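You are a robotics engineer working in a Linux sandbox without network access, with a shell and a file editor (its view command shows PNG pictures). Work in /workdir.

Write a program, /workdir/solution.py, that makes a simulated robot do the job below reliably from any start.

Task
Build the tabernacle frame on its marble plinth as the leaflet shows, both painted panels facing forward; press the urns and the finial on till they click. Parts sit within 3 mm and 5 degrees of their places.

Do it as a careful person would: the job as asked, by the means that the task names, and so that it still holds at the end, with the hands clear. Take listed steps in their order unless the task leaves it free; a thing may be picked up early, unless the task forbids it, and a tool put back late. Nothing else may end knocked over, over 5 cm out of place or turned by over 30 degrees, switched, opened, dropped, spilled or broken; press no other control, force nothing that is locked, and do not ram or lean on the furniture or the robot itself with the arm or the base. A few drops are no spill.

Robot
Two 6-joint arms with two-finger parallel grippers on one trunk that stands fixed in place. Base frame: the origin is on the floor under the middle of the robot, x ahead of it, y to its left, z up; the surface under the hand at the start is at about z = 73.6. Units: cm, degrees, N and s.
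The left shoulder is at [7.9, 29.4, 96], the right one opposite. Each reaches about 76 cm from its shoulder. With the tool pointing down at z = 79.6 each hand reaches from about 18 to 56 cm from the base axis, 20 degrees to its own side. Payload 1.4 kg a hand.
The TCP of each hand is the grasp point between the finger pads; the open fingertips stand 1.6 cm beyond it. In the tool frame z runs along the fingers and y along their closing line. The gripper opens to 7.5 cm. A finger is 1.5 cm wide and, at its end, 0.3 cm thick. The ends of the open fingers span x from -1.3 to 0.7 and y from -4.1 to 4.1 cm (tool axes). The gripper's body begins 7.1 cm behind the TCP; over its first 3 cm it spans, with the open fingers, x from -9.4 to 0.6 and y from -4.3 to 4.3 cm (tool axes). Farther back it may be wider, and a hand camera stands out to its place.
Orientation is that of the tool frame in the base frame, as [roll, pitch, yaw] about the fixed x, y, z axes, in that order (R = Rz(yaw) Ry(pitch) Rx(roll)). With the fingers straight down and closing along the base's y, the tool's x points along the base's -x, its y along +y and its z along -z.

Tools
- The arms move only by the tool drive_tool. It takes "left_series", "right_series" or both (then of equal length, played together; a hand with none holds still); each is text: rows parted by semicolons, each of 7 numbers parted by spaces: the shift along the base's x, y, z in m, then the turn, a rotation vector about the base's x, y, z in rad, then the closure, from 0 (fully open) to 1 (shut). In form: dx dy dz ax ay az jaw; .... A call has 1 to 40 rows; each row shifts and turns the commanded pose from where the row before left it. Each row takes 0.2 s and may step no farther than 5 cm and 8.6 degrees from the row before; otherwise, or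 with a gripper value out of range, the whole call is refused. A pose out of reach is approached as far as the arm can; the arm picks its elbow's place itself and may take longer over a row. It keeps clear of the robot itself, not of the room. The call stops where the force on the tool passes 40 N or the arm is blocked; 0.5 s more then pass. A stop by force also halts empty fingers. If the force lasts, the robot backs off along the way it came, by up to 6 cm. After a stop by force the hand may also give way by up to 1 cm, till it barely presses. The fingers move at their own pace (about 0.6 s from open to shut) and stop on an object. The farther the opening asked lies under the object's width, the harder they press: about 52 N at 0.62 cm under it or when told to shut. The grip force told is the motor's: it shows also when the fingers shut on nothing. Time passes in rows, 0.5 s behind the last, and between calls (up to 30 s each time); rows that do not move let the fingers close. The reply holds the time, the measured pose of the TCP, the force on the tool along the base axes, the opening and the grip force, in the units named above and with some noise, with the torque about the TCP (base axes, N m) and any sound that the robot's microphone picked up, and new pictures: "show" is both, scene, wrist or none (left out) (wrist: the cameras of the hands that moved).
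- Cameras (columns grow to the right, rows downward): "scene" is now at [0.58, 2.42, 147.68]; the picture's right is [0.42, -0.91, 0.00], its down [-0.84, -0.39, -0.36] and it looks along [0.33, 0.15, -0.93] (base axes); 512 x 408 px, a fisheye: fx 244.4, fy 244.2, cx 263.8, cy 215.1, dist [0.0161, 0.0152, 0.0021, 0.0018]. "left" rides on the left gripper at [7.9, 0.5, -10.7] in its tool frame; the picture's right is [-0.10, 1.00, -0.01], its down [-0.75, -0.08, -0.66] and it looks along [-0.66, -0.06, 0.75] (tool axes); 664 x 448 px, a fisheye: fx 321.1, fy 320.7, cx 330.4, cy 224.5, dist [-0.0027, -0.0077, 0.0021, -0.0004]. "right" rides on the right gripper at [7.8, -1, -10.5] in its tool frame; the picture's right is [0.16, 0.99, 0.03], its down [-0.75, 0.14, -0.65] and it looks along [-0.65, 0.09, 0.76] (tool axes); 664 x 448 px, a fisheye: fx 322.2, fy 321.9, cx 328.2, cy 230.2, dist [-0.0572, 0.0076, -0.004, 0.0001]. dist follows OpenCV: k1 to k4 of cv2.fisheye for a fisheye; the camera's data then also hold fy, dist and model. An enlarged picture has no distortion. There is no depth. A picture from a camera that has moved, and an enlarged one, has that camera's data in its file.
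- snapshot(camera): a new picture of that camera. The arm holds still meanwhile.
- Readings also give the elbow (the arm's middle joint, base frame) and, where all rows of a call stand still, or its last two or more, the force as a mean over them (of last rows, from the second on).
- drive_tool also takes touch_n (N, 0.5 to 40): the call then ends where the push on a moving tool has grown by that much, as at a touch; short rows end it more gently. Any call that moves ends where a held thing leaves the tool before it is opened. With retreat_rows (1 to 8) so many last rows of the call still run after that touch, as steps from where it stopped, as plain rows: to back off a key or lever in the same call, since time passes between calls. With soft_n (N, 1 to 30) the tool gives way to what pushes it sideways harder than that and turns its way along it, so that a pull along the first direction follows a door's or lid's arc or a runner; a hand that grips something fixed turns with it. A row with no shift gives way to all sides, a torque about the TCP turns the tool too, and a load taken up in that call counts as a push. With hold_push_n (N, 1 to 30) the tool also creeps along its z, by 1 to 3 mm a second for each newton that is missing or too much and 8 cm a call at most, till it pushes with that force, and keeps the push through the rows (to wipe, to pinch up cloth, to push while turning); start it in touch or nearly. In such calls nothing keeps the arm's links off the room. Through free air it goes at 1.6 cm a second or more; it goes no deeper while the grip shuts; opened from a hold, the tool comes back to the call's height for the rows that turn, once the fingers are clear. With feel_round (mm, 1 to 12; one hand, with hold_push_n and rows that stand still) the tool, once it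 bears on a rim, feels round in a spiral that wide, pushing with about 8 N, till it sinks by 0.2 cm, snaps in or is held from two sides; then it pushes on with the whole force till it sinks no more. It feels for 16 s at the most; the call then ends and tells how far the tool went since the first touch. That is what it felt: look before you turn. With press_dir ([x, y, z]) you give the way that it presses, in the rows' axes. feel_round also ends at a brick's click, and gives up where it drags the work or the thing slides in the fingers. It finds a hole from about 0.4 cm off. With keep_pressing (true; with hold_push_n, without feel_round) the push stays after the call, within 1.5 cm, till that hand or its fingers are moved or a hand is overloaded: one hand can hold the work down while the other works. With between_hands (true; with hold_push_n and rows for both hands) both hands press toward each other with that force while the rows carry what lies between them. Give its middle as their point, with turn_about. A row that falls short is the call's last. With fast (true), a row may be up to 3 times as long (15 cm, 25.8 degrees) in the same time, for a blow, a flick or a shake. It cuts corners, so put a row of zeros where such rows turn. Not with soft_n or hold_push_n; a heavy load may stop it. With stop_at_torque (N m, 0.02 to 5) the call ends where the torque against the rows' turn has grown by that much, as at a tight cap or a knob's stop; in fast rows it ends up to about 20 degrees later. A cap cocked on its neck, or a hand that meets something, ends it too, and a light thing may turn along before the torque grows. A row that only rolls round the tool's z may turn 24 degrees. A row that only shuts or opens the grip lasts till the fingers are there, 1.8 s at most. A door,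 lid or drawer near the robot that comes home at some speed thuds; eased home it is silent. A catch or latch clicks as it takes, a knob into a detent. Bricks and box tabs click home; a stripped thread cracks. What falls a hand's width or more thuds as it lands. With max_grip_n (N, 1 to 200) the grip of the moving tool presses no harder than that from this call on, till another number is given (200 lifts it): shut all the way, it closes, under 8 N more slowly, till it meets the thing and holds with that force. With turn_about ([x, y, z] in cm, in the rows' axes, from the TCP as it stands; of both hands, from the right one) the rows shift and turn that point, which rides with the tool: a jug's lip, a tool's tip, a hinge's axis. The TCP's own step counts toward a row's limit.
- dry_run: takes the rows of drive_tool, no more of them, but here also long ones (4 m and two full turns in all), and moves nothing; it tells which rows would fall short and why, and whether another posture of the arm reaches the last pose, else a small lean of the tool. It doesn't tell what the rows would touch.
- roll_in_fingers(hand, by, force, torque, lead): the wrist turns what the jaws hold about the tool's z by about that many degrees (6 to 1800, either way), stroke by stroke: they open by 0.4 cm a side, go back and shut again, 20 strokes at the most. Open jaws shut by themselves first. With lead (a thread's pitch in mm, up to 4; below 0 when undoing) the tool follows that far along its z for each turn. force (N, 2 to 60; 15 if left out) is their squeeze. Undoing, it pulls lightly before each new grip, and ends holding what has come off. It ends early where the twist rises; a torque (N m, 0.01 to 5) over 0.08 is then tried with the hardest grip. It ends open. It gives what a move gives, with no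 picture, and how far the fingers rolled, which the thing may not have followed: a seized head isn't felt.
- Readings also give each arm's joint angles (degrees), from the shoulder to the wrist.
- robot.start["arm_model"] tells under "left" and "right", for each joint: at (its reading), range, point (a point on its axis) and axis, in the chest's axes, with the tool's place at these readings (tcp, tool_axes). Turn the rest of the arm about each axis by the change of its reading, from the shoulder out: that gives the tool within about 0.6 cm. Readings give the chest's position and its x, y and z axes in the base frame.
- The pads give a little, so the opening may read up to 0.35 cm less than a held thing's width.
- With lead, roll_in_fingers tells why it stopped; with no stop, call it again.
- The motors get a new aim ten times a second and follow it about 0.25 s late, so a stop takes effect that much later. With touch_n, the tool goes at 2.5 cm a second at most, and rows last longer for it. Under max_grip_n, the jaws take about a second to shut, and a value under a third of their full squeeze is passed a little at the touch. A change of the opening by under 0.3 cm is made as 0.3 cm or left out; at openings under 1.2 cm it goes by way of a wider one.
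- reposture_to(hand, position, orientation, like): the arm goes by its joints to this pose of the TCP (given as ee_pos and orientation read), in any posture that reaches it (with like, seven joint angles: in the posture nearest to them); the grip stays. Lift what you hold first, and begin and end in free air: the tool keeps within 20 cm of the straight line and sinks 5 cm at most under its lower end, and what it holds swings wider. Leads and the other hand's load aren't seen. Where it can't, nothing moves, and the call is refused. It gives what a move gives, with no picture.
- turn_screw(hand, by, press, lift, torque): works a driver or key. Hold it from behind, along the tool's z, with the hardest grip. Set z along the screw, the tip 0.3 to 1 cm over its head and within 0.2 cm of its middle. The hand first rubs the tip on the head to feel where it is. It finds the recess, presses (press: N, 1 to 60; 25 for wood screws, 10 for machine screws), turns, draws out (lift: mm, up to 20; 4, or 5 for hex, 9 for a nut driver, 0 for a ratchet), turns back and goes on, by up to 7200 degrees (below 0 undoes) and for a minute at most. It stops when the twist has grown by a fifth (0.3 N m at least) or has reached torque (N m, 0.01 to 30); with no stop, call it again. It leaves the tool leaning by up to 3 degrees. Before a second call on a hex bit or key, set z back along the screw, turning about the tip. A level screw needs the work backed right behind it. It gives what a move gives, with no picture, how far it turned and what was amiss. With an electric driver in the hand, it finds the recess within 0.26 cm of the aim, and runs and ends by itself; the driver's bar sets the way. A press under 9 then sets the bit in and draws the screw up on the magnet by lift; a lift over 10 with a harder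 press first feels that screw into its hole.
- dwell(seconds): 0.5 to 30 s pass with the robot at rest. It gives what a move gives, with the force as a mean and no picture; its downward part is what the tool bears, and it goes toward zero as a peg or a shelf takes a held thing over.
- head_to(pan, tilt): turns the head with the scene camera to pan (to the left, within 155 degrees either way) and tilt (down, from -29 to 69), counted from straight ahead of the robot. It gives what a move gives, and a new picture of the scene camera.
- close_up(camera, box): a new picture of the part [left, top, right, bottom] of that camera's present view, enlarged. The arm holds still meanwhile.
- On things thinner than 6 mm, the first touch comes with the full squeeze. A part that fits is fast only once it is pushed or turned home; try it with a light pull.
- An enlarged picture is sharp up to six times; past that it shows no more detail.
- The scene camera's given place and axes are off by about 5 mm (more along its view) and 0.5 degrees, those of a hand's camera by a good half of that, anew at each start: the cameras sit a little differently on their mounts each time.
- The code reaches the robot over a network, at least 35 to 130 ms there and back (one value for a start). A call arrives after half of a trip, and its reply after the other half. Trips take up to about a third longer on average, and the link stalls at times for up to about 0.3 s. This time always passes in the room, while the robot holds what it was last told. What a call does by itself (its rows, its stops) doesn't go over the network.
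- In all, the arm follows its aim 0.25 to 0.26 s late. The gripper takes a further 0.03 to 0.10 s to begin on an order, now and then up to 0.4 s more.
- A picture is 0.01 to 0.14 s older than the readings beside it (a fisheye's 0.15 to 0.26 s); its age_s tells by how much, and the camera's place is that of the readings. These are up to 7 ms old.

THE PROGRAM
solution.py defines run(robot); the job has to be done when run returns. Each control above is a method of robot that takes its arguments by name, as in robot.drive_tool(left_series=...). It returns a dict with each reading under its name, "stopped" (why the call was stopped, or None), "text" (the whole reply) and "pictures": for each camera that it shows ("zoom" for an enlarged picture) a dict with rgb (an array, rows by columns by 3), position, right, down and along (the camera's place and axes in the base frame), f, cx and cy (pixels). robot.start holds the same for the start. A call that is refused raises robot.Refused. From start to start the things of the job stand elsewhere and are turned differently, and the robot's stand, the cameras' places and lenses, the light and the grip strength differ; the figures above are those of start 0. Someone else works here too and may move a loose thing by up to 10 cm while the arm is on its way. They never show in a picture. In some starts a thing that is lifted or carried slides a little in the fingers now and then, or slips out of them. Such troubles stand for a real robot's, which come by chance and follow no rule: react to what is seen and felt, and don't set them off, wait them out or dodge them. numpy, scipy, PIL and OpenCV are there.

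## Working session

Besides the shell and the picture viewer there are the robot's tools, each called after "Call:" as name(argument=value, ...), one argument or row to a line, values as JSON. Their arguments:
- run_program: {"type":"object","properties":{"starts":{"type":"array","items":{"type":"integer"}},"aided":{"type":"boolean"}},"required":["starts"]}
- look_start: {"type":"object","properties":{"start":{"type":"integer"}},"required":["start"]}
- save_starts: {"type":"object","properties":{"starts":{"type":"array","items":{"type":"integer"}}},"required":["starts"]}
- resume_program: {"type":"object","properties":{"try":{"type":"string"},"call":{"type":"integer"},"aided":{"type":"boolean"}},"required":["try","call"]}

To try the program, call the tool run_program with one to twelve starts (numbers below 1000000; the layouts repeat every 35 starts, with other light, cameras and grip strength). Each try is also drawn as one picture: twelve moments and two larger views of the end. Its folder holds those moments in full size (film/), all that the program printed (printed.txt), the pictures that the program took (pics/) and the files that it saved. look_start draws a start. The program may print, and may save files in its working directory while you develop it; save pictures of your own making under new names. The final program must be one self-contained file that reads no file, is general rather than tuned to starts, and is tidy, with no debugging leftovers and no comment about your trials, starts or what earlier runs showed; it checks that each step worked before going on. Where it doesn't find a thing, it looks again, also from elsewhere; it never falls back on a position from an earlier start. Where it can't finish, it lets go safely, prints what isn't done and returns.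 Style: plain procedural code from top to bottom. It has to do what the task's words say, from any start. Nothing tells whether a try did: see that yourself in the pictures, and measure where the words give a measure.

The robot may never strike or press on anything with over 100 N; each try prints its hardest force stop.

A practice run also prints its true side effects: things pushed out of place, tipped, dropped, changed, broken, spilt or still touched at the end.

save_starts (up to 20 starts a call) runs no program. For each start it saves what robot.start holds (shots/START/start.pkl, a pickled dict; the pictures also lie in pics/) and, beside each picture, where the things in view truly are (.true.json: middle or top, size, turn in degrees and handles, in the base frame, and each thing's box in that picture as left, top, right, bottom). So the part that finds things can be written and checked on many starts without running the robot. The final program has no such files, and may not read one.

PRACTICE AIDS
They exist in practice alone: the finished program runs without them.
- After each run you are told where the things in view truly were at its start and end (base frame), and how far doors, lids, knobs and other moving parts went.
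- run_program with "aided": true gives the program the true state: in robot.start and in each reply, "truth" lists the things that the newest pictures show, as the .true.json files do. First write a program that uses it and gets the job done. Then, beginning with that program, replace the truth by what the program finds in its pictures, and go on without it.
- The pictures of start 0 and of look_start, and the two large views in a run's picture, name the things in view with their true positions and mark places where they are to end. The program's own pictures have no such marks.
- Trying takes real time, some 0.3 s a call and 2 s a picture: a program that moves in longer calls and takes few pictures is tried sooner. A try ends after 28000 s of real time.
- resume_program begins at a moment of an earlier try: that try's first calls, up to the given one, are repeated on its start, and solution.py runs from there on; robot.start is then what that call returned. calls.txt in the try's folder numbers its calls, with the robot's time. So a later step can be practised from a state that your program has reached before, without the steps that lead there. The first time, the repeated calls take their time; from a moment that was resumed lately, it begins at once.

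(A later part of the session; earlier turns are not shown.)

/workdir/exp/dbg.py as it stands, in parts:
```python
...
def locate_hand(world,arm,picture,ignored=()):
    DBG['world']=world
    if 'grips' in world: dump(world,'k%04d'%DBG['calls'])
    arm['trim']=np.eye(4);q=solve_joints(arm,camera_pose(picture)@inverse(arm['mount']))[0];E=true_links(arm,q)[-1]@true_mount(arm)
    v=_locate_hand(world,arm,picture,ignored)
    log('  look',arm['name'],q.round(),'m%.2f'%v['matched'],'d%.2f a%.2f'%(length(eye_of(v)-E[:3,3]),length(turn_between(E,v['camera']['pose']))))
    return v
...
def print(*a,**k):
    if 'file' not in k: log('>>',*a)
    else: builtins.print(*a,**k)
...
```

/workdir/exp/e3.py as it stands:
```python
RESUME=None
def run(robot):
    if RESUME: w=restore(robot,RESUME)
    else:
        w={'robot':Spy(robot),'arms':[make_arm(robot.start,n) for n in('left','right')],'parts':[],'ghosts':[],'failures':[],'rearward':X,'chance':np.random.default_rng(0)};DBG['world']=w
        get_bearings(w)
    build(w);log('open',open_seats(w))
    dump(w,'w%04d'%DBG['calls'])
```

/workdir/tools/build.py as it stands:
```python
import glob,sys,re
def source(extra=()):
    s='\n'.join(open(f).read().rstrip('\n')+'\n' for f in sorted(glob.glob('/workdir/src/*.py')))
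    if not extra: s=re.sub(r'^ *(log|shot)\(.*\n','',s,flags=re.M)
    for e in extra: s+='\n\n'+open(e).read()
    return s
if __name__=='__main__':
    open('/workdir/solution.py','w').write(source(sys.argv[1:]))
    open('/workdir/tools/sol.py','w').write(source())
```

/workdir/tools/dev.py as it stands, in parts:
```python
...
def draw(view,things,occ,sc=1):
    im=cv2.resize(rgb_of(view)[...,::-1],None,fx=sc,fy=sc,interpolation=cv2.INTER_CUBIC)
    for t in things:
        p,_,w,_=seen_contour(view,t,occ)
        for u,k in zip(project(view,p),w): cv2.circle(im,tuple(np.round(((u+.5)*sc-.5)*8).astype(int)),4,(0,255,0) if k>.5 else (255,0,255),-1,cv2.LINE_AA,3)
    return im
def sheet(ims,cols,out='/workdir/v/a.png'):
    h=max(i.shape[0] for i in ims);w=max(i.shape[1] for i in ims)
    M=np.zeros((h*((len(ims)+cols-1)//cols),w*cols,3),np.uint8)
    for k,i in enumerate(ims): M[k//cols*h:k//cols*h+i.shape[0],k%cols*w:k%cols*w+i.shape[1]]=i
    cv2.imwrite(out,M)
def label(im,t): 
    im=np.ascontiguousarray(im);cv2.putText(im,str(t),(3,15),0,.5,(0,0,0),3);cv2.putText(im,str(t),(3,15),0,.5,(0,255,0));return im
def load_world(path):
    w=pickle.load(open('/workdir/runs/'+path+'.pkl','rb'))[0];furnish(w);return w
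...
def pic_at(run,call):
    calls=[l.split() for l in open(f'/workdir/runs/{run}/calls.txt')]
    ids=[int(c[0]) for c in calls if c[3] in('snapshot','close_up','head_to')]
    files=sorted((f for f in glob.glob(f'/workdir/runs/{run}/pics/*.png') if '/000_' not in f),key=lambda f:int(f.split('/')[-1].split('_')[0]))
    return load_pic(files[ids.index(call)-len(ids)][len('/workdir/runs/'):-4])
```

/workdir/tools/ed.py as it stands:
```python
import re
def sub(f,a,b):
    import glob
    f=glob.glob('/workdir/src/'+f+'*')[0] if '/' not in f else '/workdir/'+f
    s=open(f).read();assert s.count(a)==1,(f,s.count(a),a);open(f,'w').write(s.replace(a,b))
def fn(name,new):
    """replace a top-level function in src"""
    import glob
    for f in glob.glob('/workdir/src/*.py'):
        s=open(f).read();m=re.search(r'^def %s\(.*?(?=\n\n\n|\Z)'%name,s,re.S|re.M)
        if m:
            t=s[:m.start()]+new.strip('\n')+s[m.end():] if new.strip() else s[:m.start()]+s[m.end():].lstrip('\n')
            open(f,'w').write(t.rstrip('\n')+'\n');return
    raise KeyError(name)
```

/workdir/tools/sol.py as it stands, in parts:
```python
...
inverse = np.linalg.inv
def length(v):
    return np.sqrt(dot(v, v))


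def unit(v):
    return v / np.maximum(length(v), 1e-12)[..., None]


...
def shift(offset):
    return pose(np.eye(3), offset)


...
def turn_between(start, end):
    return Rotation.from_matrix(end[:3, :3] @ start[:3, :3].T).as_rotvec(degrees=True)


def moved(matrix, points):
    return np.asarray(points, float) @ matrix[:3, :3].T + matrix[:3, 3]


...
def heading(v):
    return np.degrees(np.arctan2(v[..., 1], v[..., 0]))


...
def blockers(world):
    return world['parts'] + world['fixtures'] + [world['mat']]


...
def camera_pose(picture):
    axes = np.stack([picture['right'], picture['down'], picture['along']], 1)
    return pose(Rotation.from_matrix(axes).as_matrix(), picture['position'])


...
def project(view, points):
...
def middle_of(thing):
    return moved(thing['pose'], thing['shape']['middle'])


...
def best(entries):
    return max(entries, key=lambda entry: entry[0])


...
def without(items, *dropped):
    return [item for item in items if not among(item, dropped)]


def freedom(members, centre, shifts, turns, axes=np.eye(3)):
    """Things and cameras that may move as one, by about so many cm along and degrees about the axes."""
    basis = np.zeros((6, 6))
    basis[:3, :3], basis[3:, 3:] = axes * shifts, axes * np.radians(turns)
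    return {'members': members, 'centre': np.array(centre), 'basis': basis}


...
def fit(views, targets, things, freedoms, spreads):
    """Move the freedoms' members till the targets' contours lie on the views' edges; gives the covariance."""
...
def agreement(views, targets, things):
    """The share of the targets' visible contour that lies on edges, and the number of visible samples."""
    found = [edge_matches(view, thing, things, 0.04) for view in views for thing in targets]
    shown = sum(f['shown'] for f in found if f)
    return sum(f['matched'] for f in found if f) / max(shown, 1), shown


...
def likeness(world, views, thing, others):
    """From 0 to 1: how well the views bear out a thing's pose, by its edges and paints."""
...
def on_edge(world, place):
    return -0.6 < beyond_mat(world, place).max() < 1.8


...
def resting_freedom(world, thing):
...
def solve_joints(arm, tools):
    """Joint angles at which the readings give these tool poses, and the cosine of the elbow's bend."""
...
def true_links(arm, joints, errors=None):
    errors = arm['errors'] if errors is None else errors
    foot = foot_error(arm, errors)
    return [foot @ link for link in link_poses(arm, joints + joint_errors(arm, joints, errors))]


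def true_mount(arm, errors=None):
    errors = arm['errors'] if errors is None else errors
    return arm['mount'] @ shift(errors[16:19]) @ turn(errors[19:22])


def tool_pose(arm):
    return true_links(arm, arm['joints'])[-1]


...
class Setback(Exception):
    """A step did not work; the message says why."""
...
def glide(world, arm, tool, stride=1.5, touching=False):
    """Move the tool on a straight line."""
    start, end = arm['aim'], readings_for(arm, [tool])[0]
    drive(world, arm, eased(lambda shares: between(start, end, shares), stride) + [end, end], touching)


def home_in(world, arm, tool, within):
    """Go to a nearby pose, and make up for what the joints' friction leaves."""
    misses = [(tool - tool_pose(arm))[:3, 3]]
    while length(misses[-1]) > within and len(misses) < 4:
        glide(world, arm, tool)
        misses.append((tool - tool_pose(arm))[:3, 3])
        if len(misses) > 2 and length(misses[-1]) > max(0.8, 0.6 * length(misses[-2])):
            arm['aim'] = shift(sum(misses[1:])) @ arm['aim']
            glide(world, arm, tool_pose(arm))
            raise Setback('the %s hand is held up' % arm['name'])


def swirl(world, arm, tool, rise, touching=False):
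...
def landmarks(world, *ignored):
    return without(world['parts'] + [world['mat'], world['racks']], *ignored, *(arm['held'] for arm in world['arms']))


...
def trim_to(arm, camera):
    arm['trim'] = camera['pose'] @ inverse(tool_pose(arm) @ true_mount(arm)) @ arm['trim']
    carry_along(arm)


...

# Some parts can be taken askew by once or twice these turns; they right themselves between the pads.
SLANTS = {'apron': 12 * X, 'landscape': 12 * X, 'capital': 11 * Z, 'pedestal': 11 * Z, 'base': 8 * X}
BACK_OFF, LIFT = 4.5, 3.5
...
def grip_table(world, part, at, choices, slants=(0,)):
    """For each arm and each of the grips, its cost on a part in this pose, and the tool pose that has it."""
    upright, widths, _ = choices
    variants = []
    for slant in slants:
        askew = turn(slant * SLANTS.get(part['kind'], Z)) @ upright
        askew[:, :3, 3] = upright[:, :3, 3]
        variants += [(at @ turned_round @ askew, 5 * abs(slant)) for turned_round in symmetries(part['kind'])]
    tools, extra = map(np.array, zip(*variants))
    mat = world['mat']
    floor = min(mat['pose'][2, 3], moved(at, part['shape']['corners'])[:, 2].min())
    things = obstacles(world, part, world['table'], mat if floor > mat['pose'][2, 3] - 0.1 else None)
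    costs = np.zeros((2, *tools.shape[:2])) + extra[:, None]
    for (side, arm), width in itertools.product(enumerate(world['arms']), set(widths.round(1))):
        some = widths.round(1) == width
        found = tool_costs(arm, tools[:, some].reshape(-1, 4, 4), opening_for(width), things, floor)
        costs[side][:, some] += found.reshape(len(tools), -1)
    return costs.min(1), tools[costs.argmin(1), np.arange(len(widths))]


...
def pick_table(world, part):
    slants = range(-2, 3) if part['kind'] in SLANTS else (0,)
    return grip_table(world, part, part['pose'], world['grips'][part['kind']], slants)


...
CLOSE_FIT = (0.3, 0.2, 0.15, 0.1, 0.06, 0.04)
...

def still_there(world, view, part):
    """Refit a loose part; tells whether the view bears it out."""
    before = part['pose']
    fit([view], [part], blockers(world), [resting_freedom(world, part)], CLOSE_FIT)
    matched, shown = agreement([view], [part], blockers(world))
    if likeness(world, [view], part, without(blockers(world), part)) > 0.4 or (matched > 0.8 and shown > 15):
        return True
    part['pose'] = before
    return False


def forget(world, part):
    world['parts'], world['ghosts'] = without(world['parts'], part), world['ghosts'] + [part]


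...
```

```bash
cd /workdir && cat tools/dev.py; cat runs/028_start6/calls.txt | sed -n 44,62p | cut -c1-150
```

```text
import sys,pickle,os,time,json,glob; sys.path.insert(0,'/workdir/tools')
import build; open('/workdir/tools/sol.py','w').write(build.source())
from sol import *
import sol,lay
np.set_printoptions(precision=2,suppress=True,linewidth=200)
KIND={'marble plinth':'plinth','blue pedestal':'pedestal','column base':'base','red column':'column','column capital':'capital','blue apron panel':'apron','gilt sill':'sill','landscape panel':'landscape','blue frieze':'frieze','gilt cornice':'cornice','gilt pediment':'pediment','gilt urn':'urn','red finial':'finial'}
SC=np.load('/workdir/v/scales.npy')*.9955
PIECES=kit_pieces()
def true_things(truth,s):
    out=[]
    for t in truth:
        if t['tilt'] or t['name'] not in KIND: continue
        k=KIND[t['name']];sh=shape(PIECES[k],SC[s%35])
        out.append(dict(kind=k,shape=sh,pose=shift(t['centre'][:2]+[t['foot_top_z'][0]])@turn(t['yaw']*Z)))
    return out
def rgb_of(view):
    return np.clip(view['rgb']-30,0,255).astype(np.uint8)
def draw(view,things,occ,sc=1):
    im=cv2.resize(rgb_of(view)[...,::-1],None,fx=sc,fy=sc,interpolation=cv2.INTER_CUBIC)
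    for t in things:
        p,_,w,_=seen_contour(view,t,occ)
        for u,k in zip(project(view,p),w): cv2.circle(im,tuple(np.round(((u+.5)*sc-.5)*8).astype(int)),4,(0,255,0) if k>.5 else (255,0,255),-1,cv2.LINE_AA,3)
    return im
def sheet(ims,cols,out='/workdir/v/a.png'):
    h=max(i.shape[0] for i in ims);w=max(i.shape[1] for i in ims)
    M=np.zeros((h*((len(ims)+cols-1)//cols),w*cols,3),np.uint8)
    for k,i in enumerate(ims): M[k//cols*h:k//cols*h+i.shape[0],k%cols*w:k%cols*w+i.shape[1]]=i
    cv2.imwrite(out,M)
def label(im,t): 
    im=np.ascontiguousarray(im);cv2.putText(im,str(t),(3,15),0,.5,(0,0,0),3);cv2.putText(im,str(t),(3,15),0,.5,(0,255,0));return im
def load_world(path):
    w=pickle.load(open('/workdir/runs/'+path+'.pkl','rb'))[0];furnish(w);return w
def load_pic(path):
    p=json.load(open('/workdir/runs/'+path+'.json'));p['rgb']=cv2.imread('/workdir/runs/'+path+'.png')[...,::-1];return p
def pic_at(run,call):
    calls=[l.split() for l in open(f'/workdir/runs/{run}/calls.txt')]
    ids=[int(c[0]) for c in calls if c[3] in('snapshot','close_up','head_to')]
    files=sorted((f for f in glob.glob(f'/workdir/runs/{run}/pics/*.png') if '/000_' not in f),key=lambda f:int(f.split('/')[-1].split('_')[0]))
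    return load_pic(files[ids.index(call)-len(ids)][len('/workdir/runs/'):-4])
44 151.4 s drive_tool
45 153.3 s drive_tool
46 153.4 s snapshot
47 159.8 s drive_tool
48 165.5 s drive_tool
49 165.6 s snapshot
50 172.4 s drive_tool
51 172.5 s snapshot
52 174.9 s drive_tool
53 174.9 s snapshot
54 176.5 s drive_tool
55 179.1 s drive_tool
56 181.6 s drive_tool
57 183.7 s drive_tool
58 185.0 s drive_tool
59 186.4 s drive_tool
60 188.1 s drive_tool
61 188.2 s snapshot
62 188.4 s close_up
```

```bash
cd /workdir && cat > tools/relook.py <<'EOF'
# python tools/relook.py RUN call call ... : redo locate_hand on those looks and draw them
from dev import *
run=sys.argv[1];ims=[]
for c in map(int,sys.argv[2:]):
    w=load_world('%s/k%04d'%(run,c));p=pic_at(run,c)
    arm=min(w['arms'],key=lambda a:length((a['read']@a['mount'])[:3,3]-p['position']))
    v=locate_hand(w,arm,p)
    arm['read']=camera_pose(p)@inverse(arm['mount']);arm['joints']=solve_joints(arm,arm['read'])[0];trim_to(arm,v['camera'])
    s=arm['sightings'][-1];C=inverse(s['weight'].T@s['weight'])
    print(c,arm['name'],'m%.2f'%v['matched'],'sd',np.sqrt(np.diag(C))[:3],np.degrees(np.sqrt(np.diag(C))[3:]),'tool',tool_pose(arm)[:3,3],'-read',(tool_pose(arm)-arm['read'])[:3,3])
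    print('    ',[(t.get('kind'),)+tuple(np.round(agreement([v],[t],blockers(w)),2).tolist()) for t in landmarks(w) if agreement([v],[t],blockers(w))[1]>10])
    ims.append(label(draw(v,w['parts']+[w['mat'],w['racks']],blockers(w))[::-1,::-1],c))
sheet(ims,2 if len(ims)<5 else 3)
EOF
cd tools && python relook.py 028_start7 45 60 66 69 84 86
```

```text
45 left m0.80 sd [0.06 0.06 0.07] [0.13 0.18 0.11] tool [56.55  6.74 80.82] -read [ 0.18  1.28 -0.51]
     [('plinth', 0.95, 374.9), ('capital', 0.53, 73.4), ('apron', 0.24, 51.35), ('urn', 0.73, 88.29), ('urn', 0.62, 65.97), ('pedestal', 0.83, 85.9), ('pedestal', 0.93, 93.4), ('column', 0.97, 44.18), ('landscape', 0.99, 77.1), ('base', 0.61, 87.16), ('base', 0.75, 14.1), (None, 0.64, 53.0), (None, 0.72, 75.83)]
60 right m0.84 sd [0.1  0.08 0.08] [0.18 0.29 0.12] tool [56.02 -2.12 80.88] -read [-0.06  0.73  0.02]
     [('plinth', 1.0, 315.9), ('finial', 0.93, 38.6), ('capital', 0.84, 66.4), ('urn', 0.89, 80.0), ('urn', 0.8, 101.18), ('base', 0.69, 89.58), ('apron', 0.52, 96.3), (None, 0.97, 68.0), (None, 0.5, 41.19)]
66 right m0.86 sd [0.07 0.08 0.06] [0.13 0.16 0.15] tool [56.73 -4.91 79.9 ] -read [-0.44  0.85 -0.11]
     [('cornice', 0.89, 108.93), ('plinth', 0.95, 361.0), ('sill', 0.75, 96.1), ('frieze', 0.8, 142.35), ('pedestal', 0.88, 146.25), ('apron', 0.56, 31.75), (None, 0.87, 51.38)]
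69 right m0.87 sd [0.07 0.13 0.08] [0.27 0.34 0.19] tool [57.8  -2.76 76.46] -read [ 0.02  0.23 -0.51]
     [('plinth', 0.92, 75.72), ('frieze', 0.76, 64.14), ('pedestal', 0.9, 53.88), ('apron', 0.96, 23.2), (None, 0.85, 39.14)]
84 right m0.90 sd [0.09 0.09 0.09] [0.19 0.27 0.14] tool [56.97 -7.57 81.16] -read [-0.01  0.57 -0.4 ]
     [('plinth', 0.98, 305.5), ('capital', 0.78, 67.1), ('urn', 0.83, 98.55), ('urn', 0.88, 52.26), ('pedestal', 0.88, 49.8), ('base', 0.73, 87.37), ('apron', 0.98, 58.61), (None, 1.0, 57.0), (None, 0.87, 48.42)]
86 right m0.90 sd [0.09 0.1  0.09] [0.29 0.31 0.14] tool [57.26 -6.14 77.31] -read [ 0.1   0.3  -0.41]
     [('plinth', 0.99, 296.2), ('capital', 0.6, 26.0), ('urn', 0.82, 99.88), ('base', 0.75, 85.67), ('apron', 1.0, 46.91), (None, 0.95, 21.0), (None, 0.92, 45.22)]
```

View /workdir/v/a.png

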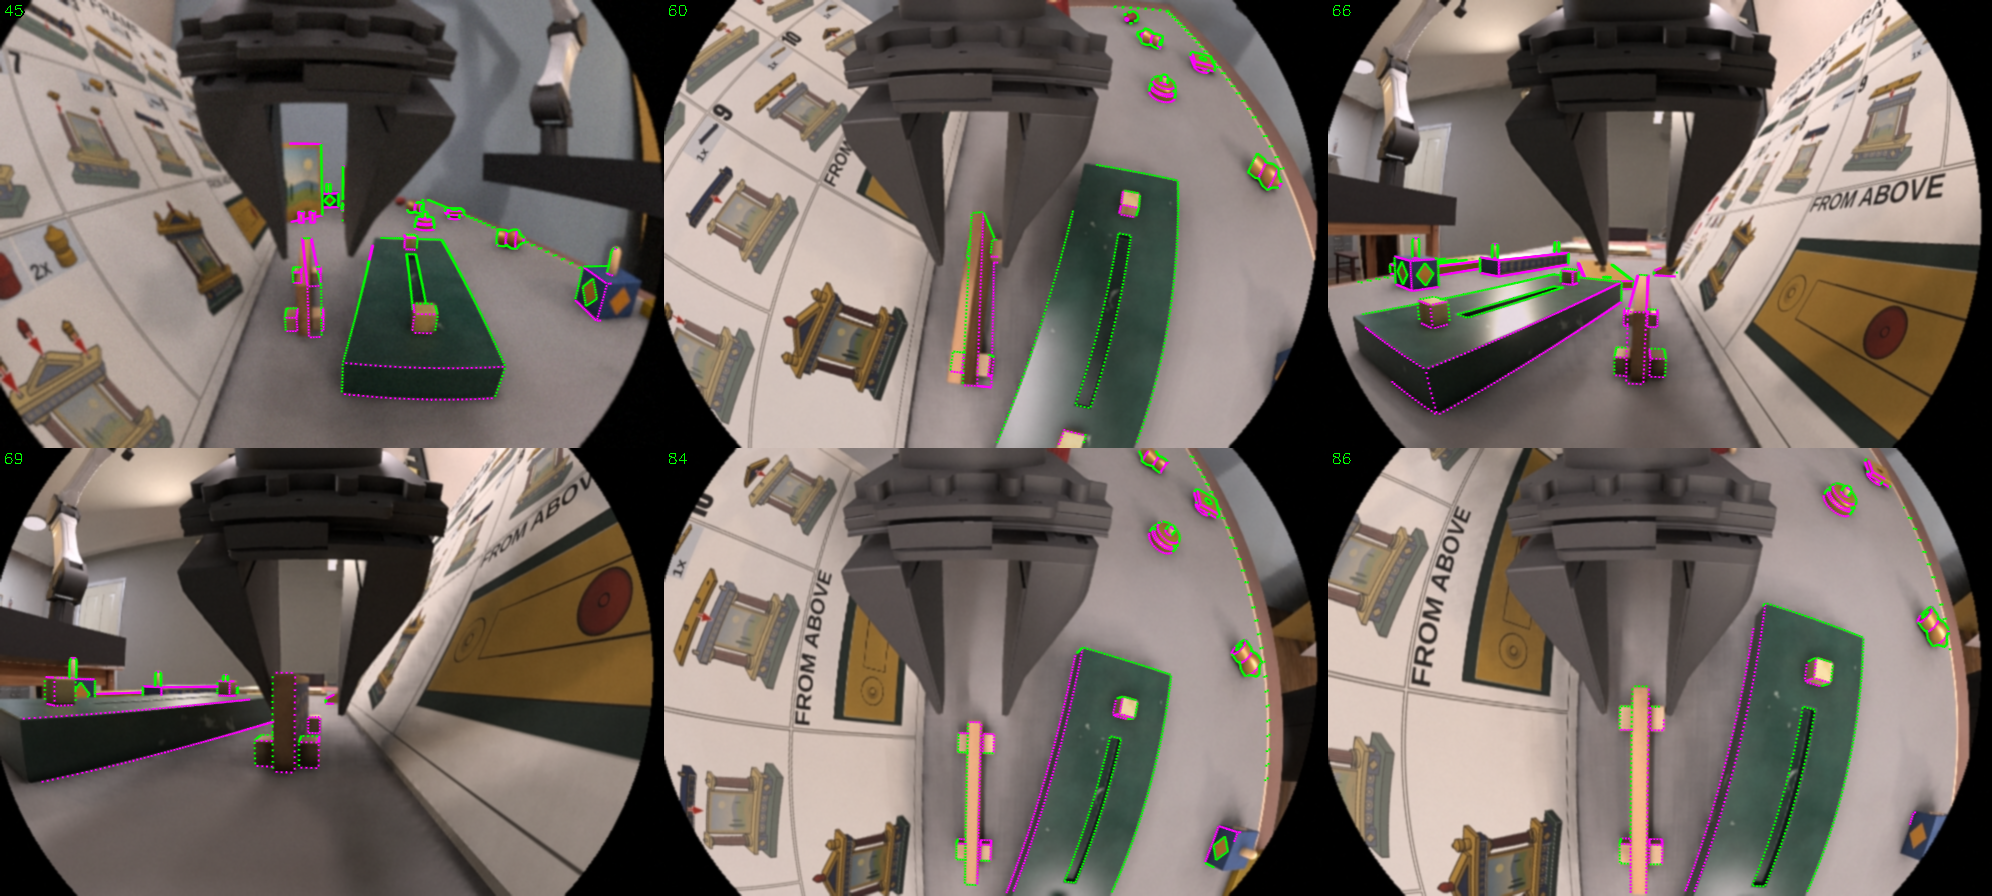

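```bash
cd /workdir && ls runs | tr '\n' ' '; ls runs/025_start5/w*.pkl | tail -1; cat > tools/resid.py <<'EOF'
from dev import *
def sights(run):
    f=sorted(glob.glob(f'/workdir/runs/{run}/[wk]*.pkl'),key=lambda f:f[-8:])[-1]
    return pickle.load(open(f,'rb'))[0]['arms']
if __name__=='__main__':
  for run in sys.argv[1:]:
    for arm in sights(run):
        arm['trim']=np.eye(4);print(run,arm['name'],len(arm['sightings']),arm['errors'],arm['links'],arm['crook'])
        for s in arm['sightings']:
            M=true_links(arm,s['joints'])[-1]@true_mount(arm);r=unit((M[:3,3]-arm['foot'])*[1,1,0]);B=np.array([r,np.cross(Z,r),Z])
            d=B@(s['pose']-M)[:3,3]
            if length(d)>.3 or s['joints'][2]<55: print('  ',s['joints'].round(),d,B@turn_between(M,s['pose']))
EOF
cd tools && python resid.py 028_start7 028_start6 025_start5 | cut -c1-200
```

```text
002_start1 004_start0 005_start0 006_start0 007_start0 008_start0 009_start0 010_start1 010_start12 010_start20 010_start21 010_start23 010_start27 010_start28 010_start34 011_start1 012_start1 013_start1 014_start29 015_start29 016_start29 017_start29 018_start29 019_start29 020_start29 021_start29 022_start29 023_start29 024_start29 025_start0 025_start3 025_start5 026_start0 027_start0 028_start2 028_start4 028_start6 028_start7 runs/025_start5/w0554.pkl
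028_start7 left 10 [ 0.31  0.17 -0.41 -0.03 -0.82  0.23 -0.92  0.4   0.21  1.17 -1.64 -2.1   0.25  0.12  0.5  -0.65  0.25  0.1   0.15 -0.18  0.14  0.04] [np.float64(1.9958456854175866), np.float64(26.
   [ 19.  63.  51.  48.  55. -62.] [-0.08  0.16  0.11] [ 0.21 -0.08  0.25]
028_start7 right 13 [-0.8  -0.   -0.33  0.01 -0.78  0.14  0.54 -0.24  0.11 -2.81  0.51  1.62  0.55  0.16  0.16  0.49  0.29 -0.01  0.28 -0.14  0.1  -0.02] [np.float64(1.9984243793548957), np.float64(26
   [ 19.  68.  44.  74.  33. -94.] [ 0.07 -0.17 -0.21] [-0.09  0.29 -0.14]
   [ 23.  63.  51.  54.  84. 108.] [-0.15  0.04  0.15] [-0.13 -0.31 -0.08]
   [ 16.  64.  55.  40.  44. -62.] [-0.12  0.28  0.1 ] [-0.2  -0.23  0.04]
   [ 18.  75.  41.  44.  43. -61.] [ 0.03 -0.46 -0.23] [-0.11  0.03 -0.69]
   [ 11.  69.  45.  61.  60. 103.] [-0.01 -0.05 -0.07] [ 0.03 -0.08 -0.08]
   [ 12.  74.  44.  56.  60. 106.] [-0.01 -0.36 -0.08] [-0.01 -0.09 -0.42]
028_start6 left 10 [-0.04 -0.03 -0.25  0.1  -0.58  0.09 -0.37 -0.46  0.06  1.61 -0.46  0.5   0.55  0.09  0.33 -0.4   0.18  0.05  0.51 -0.2   0.13  0.01] [np.float64(2.0000249998437516), np.float64(26.
   [13. 62. 47. 58. 92. 98.] [-0.1  -0.11  0.02] [-0.1  -0.2  -0.27]
   [ 12.  67.  46.  54.  93. 102.] [-0.14 -0.15  0.04] [-0.03 -0.28 -0.22]
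028_start6 right 9 [ 0.9   0.22 -0.27 -0.27 -0.79 -0.01 -0.06 -0.25  0.4   2.93 -0.74 -2.8   0.46  0.05  0.39  0.19 -0.22 -0.26 -0.3   0.07 -0.02  0.03] [np.float64(1.9980990966416057), np.float64(26.
   [ 77.  62.  35.  41. 125. -58.] [ 0.07  0.06 -0.03] [-0.02  0.06  0.03]
   [-5. 56. 44. 54. 59. 86.] [-0.09  0.14 -0.04] [-0.    0.01  0.23]
025_start5 left 112 [-0.33 -0.07 -0.42 -0.04 -0.92 -0.1   0.42 -0.35  0.56 -0.86  0.82 -0.89  0.61 -0.24  0.83 -1.02 -0.13  0.02 -0.07  0.01 -0.08  0.02] [np.float64(2.0002249873451734), np.float64(26
   [ 27.  45.  70.  71.  98. -64.] [ 0.06 -0.3  -0.01] [ 0.2   0.06 -0.27]
   [29. 71. 31. 74. 59. 99.] [ 0.04 -0.07 -0.01] [ 0.12 -0.   -0.01]
   [ 31.  71.  35.  70.  59. 103.] [ 0.03  0.01 -0.03] [0.08 0.03 0.05]
   [ 49.  48.  66.  20. 113.  24.] [0.08 0.   0.43] [-0.41  0.04  0.47]
   [ 48.  59.  47.  29. 112.  22.] [ 0.33 -0.17  0.11] [-0.04  0.07  0.08]
   [55. 63. 52. 36. 84. -6.] [-0.09  0.05 -0.02] [-0.06 -0.17  0.15]
   [ 55.  46.  97.  65. 118. -42.] [-0.32 -0.08 -0.08] [ 0.3  -0.15 -0.57]
   [ 57.  52.  90.  69. 116. -39.] [-0.34  0.08 -0.07] [ 0.16 -0.08 -0.36]
025_start5 right 28 [ 0.16  0.05 -0.22 -0.14 -0.78 -0.11 -0.45 -0.31  1.04  0.44 -0.59 -0.84  0.35 -0.1   0.72  0.78 -0.26 -0.11 -0.61  0.28 -0.01  0.09] [np.float64(2.003921156133643), np.float64(26.
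   [49. 61. 30. 47. 83. -4.] [-0.06 -0.16 -0.02] [ 0.03 -0.07 -0.18]
   [50. 61. 37. 41. 84. -5.] [-0.02 -0.   -0.03] [ 0.01 -0.01  0.01]
   [50. 59. 41. 39. 84. -5.] [-0.01  0.02 -0.  ] [-0.01 -0.02  0.07]
   [50. 59. 41. 39. 84. -5.] [-0.02 -0.   -0.01] [-0.03 -0.02  0.01]
   [50. 60. 39. 40. 84. -5.] [-0.03 -0.04 -0.02] [-0.02 -0.03 -0.03]
   [50. 58. 44. 37. 84. -5.] [-0.02 -0.04 -0.02] [ 0.01 -0.02 -0.06]
   [33. 60. 51. 73. 90.  0.] [ 0.1  -0.12 -0.  ] [ 0.13 -0.04  0.14]
   [33. 62. 54. 71. 91.  0.] [ 0.13 -0.13 -0.07] [0.17 0.03 0.13]
   [27. 52. 88. 56. 53. 67.] [-0.14  0.17 -0.23] [ 0.3  -0.23  0.03]
```

```bash
cd /workdir/tools && cat > t1.py <<'EOF'
from dev import *
run='028_start7'
for c in (42,45,57,60,63,66,69,84,86):
    w=load_world('%s/k%04d'%(run,c));a=[p for p in w['parts'] if p['kind']=='apron'][0]
    L=inverse(w['mat']['pose'])@a['pose'];print(c,L[:3,3]/w['scale'],heading(L[:3,0]))
ims=[]
for c in (42,45,57,63):
    w=load_world('%s/k%04d'%(run,c));p=pic_at(run,c)
    arm=min(w['arms'],key=lambda a:length((a['read']@a['mount'])[:3,3]-p['position']))
    v=locate_hand(w,arm,p);a=[p for p in w['parts'] if p['kind']=='apron'][0]
    u=project(v,middle_of(a)).astype(int)*3
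    for k in range(2):
        ims.append(label(draw(v,w['parts']+[w['racks']],blockers(w),3)[max(u[1]-200,0):u[1]+200,u[0]-240:u[0]+240][::-1,::-1],'%d %.2f'%(c,agreement([v],[a],blockers(w))[0])))
        fit([v], [a], blockers(w), [resting_freedom(w, a)], CLOSE_FIT)
sheet(ims,4)
EOF
python t1.py
```

```text
42 [ 0.01  3.02 -0.  ] 179.99453263662176
45 [-0.06  2.67 -0.  ] -176.5972192885562
57 [-0.    3.05 -0.  ] 179.98887825738782
60 [-0.04  2.61 -0.  ] -175.08560807197046
63 [-0.01  3.05 -0.  ] -0.06314864026577405
66 [ 0.08  2.96 -0.  ] 178.5171375989795
69 [-0.03  3.04 -0.  ] 179.78344440733156
84 [-0.05  3.02 -0.  ] -179.97884219216425
86 [ 0.01  3.03 -0.  ] 179.71761752443334
```

View /workdir/v/a.png

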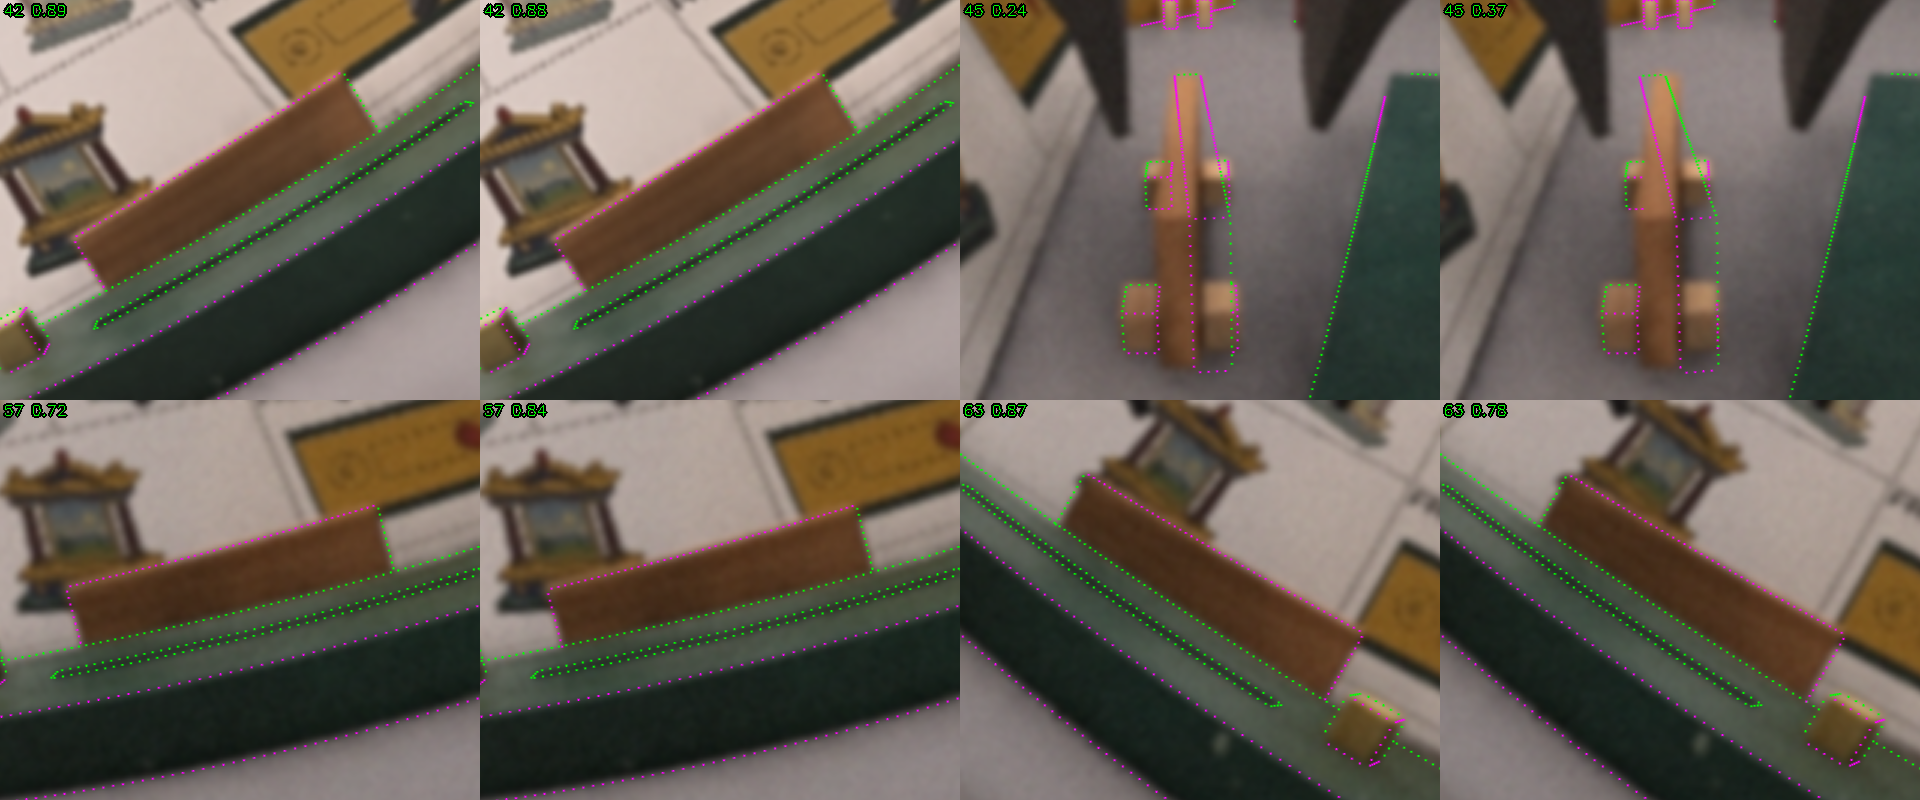

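```bash
cd /workdir/tools && cat > t1.py <<'EOF'
from ed import *
fn('still_there','''def still_there(world, view, part):
    """Refit a loose part, widely only where that fits clearly better; tells whether the view bears it out."""
    before, tried = part['pose'], []
    for doubt, handicap in ((0.2, 0), (1, 0.1)):
        part['pose'] = before
        fit([view], [part], blockers(world), [resting_freedom(world, part, doubt)], CLOSE_FIT)
        matched, shown = agreement([view], [part], blockers(world))
        tried.append((matched - handicap, shown, part['pose']))
    matched, shown, part['pose'] = best(tried)
    if likeness(world, [view], part, without(blockers(world), part)) > 0.4 or (matched > 0.75 and shown > 15):
        return True
    part['pose'] = before
    return False
''')
fn('resting_freedom','''def resting_freedom(world, thing, doubt=1):
    middle, shifts, turns = middle_of(thing), [0.7, 0.7, 0.003], [0.01, 0.01, 12]
    if moved(thing['pose'], thing['shape']['corners'])[:, 2].min() > world['mat']['pose'][2, 3] + 0.8:
        shifts, turns = [0.4, 0.4, 0.2], [3, 3, 8]
    elif on_edge(world, middle):
        shifts, turns = [0.7, 0.7, 0.1], [5, 5, 12]
    return freedom([thing], middle, doubt * np.array(shifts), doubt * np.array(turns))
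''')
fn('home_in','''def home_in(world, arm, tool, within):
    """Go to a nearby pose, and make up for what the joints' friction leaves."""
    misses, stalled = [(tool - tool_pose(arm))[:3, 3]], 0
    while length(misses[-1]) > within and len(misses) < (5 if length(misses[-1]) > 0.5 else 4):
        glide(world, arm, tool)
        misses.append((tool - tool_pose(arm))[:3, 3])
        stalled = stalled + 1 if misses[-1] @ unit(misses[-2]) > max(0.8, 0.6 * length(misses[-2])) else 0
        if stalled and len(misses) > 2:
            arm['aim'] = shift(sum(misses[1:])) @ arm['aim']
            glide(world, arm, tool_pose(arm))
            raise Setback('the %s hand is held up' % arm['name'])
''')
sub('65',"""    misses, stalled = [(tool - tool_pose(arm))[:3, 3]], 0
""","""    misses = [(tool - tool_pose(arm))[:3, 3]]
""")
sub('65',"""        stalled = stalled + 1 if misses[-1] @ unit(misses[-2]) > max(0.8, 0.6 * length(misses[-2])) else 0
        if stalled and len(misses) > 2:
""","""        if len(misses) > 2 and misses[-1] @ unit(misses[-2]) > max(0.8, 0.6 * length(misses[-2])):
""")
sub('80',"""# Some parts can be taken askew by once or twice these turns; they right themselves between the pads.
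SLANTS = {'apron': 12 * X, 'landscape': 12 * X, 'capital': 11 * Z, 'pedestal': 11 * Z, 'base': 8 * X}""","""# Some parts can be taken askew by up to three times these turns; they right themselves between the pads.
SLANTS = {'apron': 7 * X, 'landscape': 7 * X, 'capital': 7 * Z, 'pedestal': 7 * Z, 'base': 5.5 * X}""")
sub('80',"range(-2, 3) if part","range(-3, 4) if part")
sub('80',"5 * abs(slant))","2 * abs(slant) + slant ** 2)")
EOF
python t1.py && cd .. && python tools/build.py exp/dbg.py exp/e3.py && cat tools/allplan.sh
```

```text
cd /workdir; export OMP_NUM_THREADS=1 OPENBLAS_NUM_THREADS=1; (python tools/tplan.py $(seq 0 17) > /tmp/a.txt &  sleep 3; python tools/tplan.py $(seq 18 34) > /tmp/b.txt; wait); cat /tmp/a.txt /tmp/b.txt
```

Call:
run_program(
  starts=[2,4,6,7],
  aided=true,
)

```text
start 2: the program ran to its end; ended at 1463 s after 758 calls; force stops 0; side effects: none; picture: runs/029_start2/film.png
truly, at the start (base frame, cm): marble plinth middle [36.8, 7.8, 75.9], turned -148.0 degrees; blue pedestal middle [41.1, -9.1, 76.8], turned 152.0 degrees; column base middle [38.2, 18.2, 75.6], turned 45.0 degrees; red column middle [45.0, -16.3, 79.9], turned -58.0 degrees; blue pedestal middle [54.4, -13.4, 76.8], turned -171.0 degrees; column base middle [42.9, -29.2, 75.6], turned 173.0 degrees; red column middle [45.1, -24.5, 79.9], turned -114.0 degrees; column capital middle [22.2, -8.6, 74.4], turned 77.0 degrees; blue apron panel middle [54.0, 6.0, 76.1], turned 91.0 degrees; gilt sill middle [29.7, 30.7, 75.0], turned 93.0 degrees; landscape panel middle [55.9, -21.5, 80.6], turned -135.0 degrees; blue frieze middle [40.6, 40.0, 76.4], turned -51.0 degrees; gilt cornice middle [51.5, 31.4, 75.3], turned -90.0 degrees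; gilt pediment middle [60.1, 41.7, 76.5], turned -61.0 degrees; gilt urn middle [35.5, -17.0, 75.6], turned -149.0 degrees; gilt urn middle [38.0, -37.6, 75.6], turned -73.0 degrees
truly, at the end (base frame, cm): marble plinth middle [36.8, 7.8, 75.9], turned -148.0 degrees; red column middle [30.9, 4.1, 87.1], turned 107.0 degrees; gilt sill middle [36.9, 7.9, 79.7], turned 32.0 degrees; blue frieze middle [36.9, 7.8, 93.7], turned 32.0 degrees; gilt cornice middle [36.9, 7.8, 94.6], turned 32.0 degrees; gilt pediment middle [36.9, 7.8, 96.8], turned 32.0 degrees; gilt urn middle [30.3, 3.8, 96.4], turned -116.0 degrees; gilt urn middle [43.5, 11.9, 96.4], turned -88.0 degrees; red finial middle [36.9, 7.8, 99.6], turned -73.0 degrees

start 4: the program ran to its end; ended at 1195 s after 638 calls; force stops 0; side effects: none; picture: runs/029_start4/film.png
truly, at the start (base frame, cm): marble plinth middle [40.2, 11.0, 77.2], turned 76.0 degrees; blue pedestal middle [25.0, 6.6, 78.1], turned 84.0 degrees; column base middle [29.5, 2.4, 76.9], turned 97.0 degrees; red column middle [42.6, -14.7, 81.2], turned 21.0 degrees; column capital middle [24.5, -2.8, 76.4], turned -154.0 degrees; blue pedestal middle [35.9, -30.4, 78.1], turned -110.0 degrees; column base middle [32.2, 14.9, 76.9], turned -23.0 degrees; red column middle [45.9, -20.0, 81.2], turned 58.0 degrees; column capital middle [50.6, -5.9, 76.4], turned -144.0 degrees; blue apron panel middle [51.7, 11.3, 77.4], turned 90.0 degrees; gilt sill middle [28.6, 44.1, 76.2], turned -101.0 degrees; landscape panel middle [52.5, -20.9, 81.9], turned 135.0 degrees; blue frieze middle [35.1, 37.6, 77.6], turned -102.0 degrees; gilt cornice middle [44.1, 37.0, 76.5], turned 85.0 degrees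; gilt pediment middle [60.5, 43.3, 77.8], turned -62.0 degrees; gilt urn middle [56.9, -15.9, 76.8], turned 123.0 degrees
truly, at the end (base frame, cm): marble plinth middle [40.2, 11.0, 77.2], turned 76.0 degrees; column base middle [42.0, 17.9, 82.8], turned -126.0 degrees; red column middle [42.0, 17.9, 88.7], turned 56.0 degrees; column base middle [38.5, 4.0, 82.8], turned 65.0 degrees; red column middle [38.5, 4.1, 88.7], turned 96.0 degrees; gilt sill middle [40.3, 11.0, 81.0], turned -104.0 degrees; landscape panel middle [40.3, 11.0, 87.1], turned -104.0 degrees; blue frieze middle [40.3, 11.0, 95.3], turned -104.0 degrees; gilt cornice middle [40.3, 11.0, 96.3], turned 76.0 degrees; gilt pediment middle [40.4, 10.9, 98.5], turned -104.0 degrees; gilt urn middle [38.3, 3.3, 98.1], turned -164.0 degrees; gilt urn middle [42.3, 18.6, 98.1], turned -177.0 degrees; red finial middle [40.4, 10.9, 101.3], turned -120.0 degrees

start 6: the program ran to its end; ended at 1543 s after 837 calls; force stops 0; side effects: none; picture: runs/029_start6/film.png
truly, at the start (base frame, cm): marble plinth middle [44.6, 10.3, 76.7], turned 132.0 degrees; blue pedestal middle [57.0, 2.3, 77.5], turned -100.0 degrees; column base middle [44.4, -24.7, 76.3], turned 178.0 degrees; red column middle [53.5, -12.4, 80.7], turned 75.0 degrees; column capital middle [35.3, -6.1, 75.9], turned -16.0 degrees; blue pedestal middle [61.4, -6.8, 77.5], turned 21.0 degrees; column base middle [39.6, -34.6, 76.3], turned 3.0 degrees; red column middle [54.2, -21.7, 80.7], turned -101.0 degrees; column capital middle [37.6, -10.2, 75.9], turned -63.0 degrees; blue apron panel middle [61.8, 14.3, 76.8], turned 91.0 degrees; gilt sill middle [36.8, 40.9, 75.7], turned 95.0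 degrees; landscape panel middle [65.0, -15.1, 81.4], turned 27.0 degrees; blue frieze middle [45.4, 40.8, 77.1], turned 90.0 degrees; gilt cornice middle [54.6, 42.0, 76.0], turned 89.0 degrees; gilt pediment middle [63.7, 52.7, 77.3], turned -93.0 degrees; gilt urn middle [34.2, -1.2, 76.3], turned -78.0 degrees
truly, at the end (base frame, cm): marble plinth middle [44.6, 10.3, 76.7], turned 132.0 degrees; column base middle [39.9, 15.6, 82.2], turned -133.0 degrees; red column middle [49.5, 4.9, 88.2], turned 90.0 degrees; column base middle [49.5, 4.9, 82.2], turned 46.0 degrees; red column middle [39.9, 15.6, 88.2], turned -56.0 degrees; gilt sill middle [44.7, 10.2, 80.5], turned -48.0 degrees; landscape panel middle [44.7, 10.2, 86.6], turned -49.0 degrees; blue frieze middle [44.7, 10.2, 94.9], turned -48.0 degrees; gilt cornice middle [44.7, 10.2, 95.9], turned -48.0 degrees; gilt pediment middle [44.7, 10.2, 98.1], turned 132.0 degrees; gilt urn middle [39.4, 16.1, 97.7], turned -123.0 degrees; gilt urn middle [50.0, 4.3, 97.7], turned -146.0 degrees; red finial middle [44.7, 10.1, 100.9], turned -152.0 degrees

start 7: the program ran to its end; ended at 653 s after 399 calls; force stops 0; side effects: none; picture: runs/029_start7/film.png
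truly, at the start (base frame, cm): marble plinth middle [49.5, -0.4, 75.5], turned -106.0 degrees; blue pedestal middle [35.1, 6.0, 76.3], turned -18.0 degrees; column base middle [39.6, -22.6, 75.1], turned -11.0 degrees; red column middle [50.0, -27.9, 79.5], turned 120.0 degrees; column capital middle [31.3, -28.8, 74.7], turned 164.0 degrees; blue pedestal middle [51.7, -44.8, 76.3], turned -89.0 degrees; column base middle [48.2, -39.8, 75.1], turned -113.0 degrees; red column middle [48.9, -32.2, 79.5], turned 73.0 degrees; blue apron panel middle [57.2, -1.7, 75.6], turned 88.0 degrees; gilt sill middle [32.0, 18.3, 74.5], turned 80.0 degrees; landscape panel middle [57.8, -31.5, 80.2], turned -138.0 degrees; blue frieze middle [41.3, 25.9, 75.9], turned 72.0 degrees; gilt cornice middle [52.3, 24.3, 74.8], turned -77.0 degrees; gilt pediment middle [66.3, 25.8, 76.1], turned 167.0 degrees; gilt urn middle [32.7, -10.6, 75.1], turned -51.0 degrees; gilt urn middle [36.9, -34.6, 75.1], turned 141.0 degrees
truly, at the end (base frame, cm): marble plinth middle [49.5, -0.5, 75.5], turned -106.0 degrees; blue pedestal middle [35.4, -0.8, 76.3], turned -30.0 degrees; column base middle [39.6, -22.6, 75.1], turned -11.0 degrees; red column middle [50.0, -27.9, 79.5], turned 120.0 degrees; column capital middle [31.3, -28.8, 74.7], turned 164.0 degrees; blue pedestal middle [51.7, -44.8, 76.3], turned -89.0 degrees; column base middle [48.2, -39.8, 75.1], turned -113.0 degrees; red column middle [48.9, -32.2, 79.5], turned 73.0 degrees; column capital middle [60.9, -40.5, 74.7], turned 48.0 degrees; blue apron panel middle [43.6, -1.5, 75.7], turned -62.0 degrees; gilt sill middle [32.0, 18.3, 74.5], turned 80.0 degrees; landscape panel middle [57.8, -31.5, 80.2],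 turned -138.0 degrees; blue frieze middle [41.3, 25.9, 75.9], turned 72.0 degrees; gilt cornice middle [52.3, 24.3, 74.8], turned -77.0 degrees; gilt pediment middle [66.3, 25.8, 76.1], turned 167.0 degrees; gilt urn middle [32.7, -10.6, 75.1], turned -51.0 degrees
```

```bash
cd /workdir && python tools/sum.py 029
```

```text
029_start2: {12 miss landscape, capital, finial} {42 miss landscape, capital} {45 miss landscape, capital} {47 miss landscape, capital} {50 miss capital} {53 miss capital} {55 miss capital} apron/l pedes/l {93 miss pedestal, capital}
   [93 Setback: a part is not where it was] {103 miss capital} {105 miss capital} {107 miss capital} {110 miss capital} {113 miss capital} {116 miss capital} {118 miss capital} pedes/rp~ pedes/r sill/l base/l base/r* colum/r colum/r lands/r**** +capit/r
   [383 Setback: no clear way for the right arm] {393 miss } capit/r******
   [448 Setback: the capital does not go onto its seat] {470 miss } capit/l~ capit/r~ friez/l* corni/l pedim/l finia/r <657 snap> P15 <659 pop> urn/r~ <703 snap> P12 urn/r~~ <744 snap> P18 {758 miss } 
  END 758 1623s open []
029_start4: {12 miss } apron/l pedes/l pedes/r sill/l base/l base/l colum/l colum/r lands/r capit/l capit/r friez/l corni/l pedim/lp finia/r*~ <498 snap> P12 urn/r
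   [514 Setback: no clear way for the right arm] {537 miss } urn/r* <581 snap> P15 urn/r* <624 snap> P15 {638 miss } 
  END 638 1373s open []
029_start6: {12 miss finial} {44 miss finial} {46 miss finial} {49 miss finial} {52 miss finial} {55 miss finial} {58 miss finial} apron/l(71 m0.94 s0.3)
   [78 Setback: the grip on the apron no longer suits its seat] {101 miss finial} {103 miss finial} {105 miss finial} {108 miss finial} {111 miss finial} {114 miss finial} {117 miss } apron/l~ pedes/l pedes/rp sill/l base/r base/r colum/r* colum/r +lands/r(375 m0.81 s0.5) lands/l capit/l capit/l******
   [497 Setback: the capital does not go onto its seat] {518 miss } capit/l friez/l** corni/l pedim/lp +finia/r finia/r* <711 snap> P15 urn/l
   [724 Setback: no clear way for the left arm] {746 miss } urn/r~ <778 snap> P15 urn/r~~ <823 snap> P15 {837 miss } 
  END 837 1714s open []
029_start7: {12 miss } +apron/r(54 m1.04 s0.3) apron/l******
   [157 Setback: the apron does not go onto its seat] {182 miss } apron/l*** pedes/l******
   [327 Setback: the pedestal does not go onto its seat](334 m0.70 s0.4) {351 miss }
   [353 Setback: no hand can bring the apron to its seat] {363 miss }
   [363 Setback: no hand can bring the apron to its seat] {372 miss }
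   [372 Setback: no hand can bring the apron to its seat] {381 miss }
   [381 Setback: no hand can bring the apron to its seat] {390 miss }
   [390 Setback: no hand can bring the apron to its seat] {399 miss }
   [399 Setback: no hand can bring the apron to its seat] 
  END 399  729s open [('apron', 0, 1.4, 0.6), ('pedestal', -7.5, 2, 1.2), ('pedestal', 7.5, 2, 1.2), ('si
```

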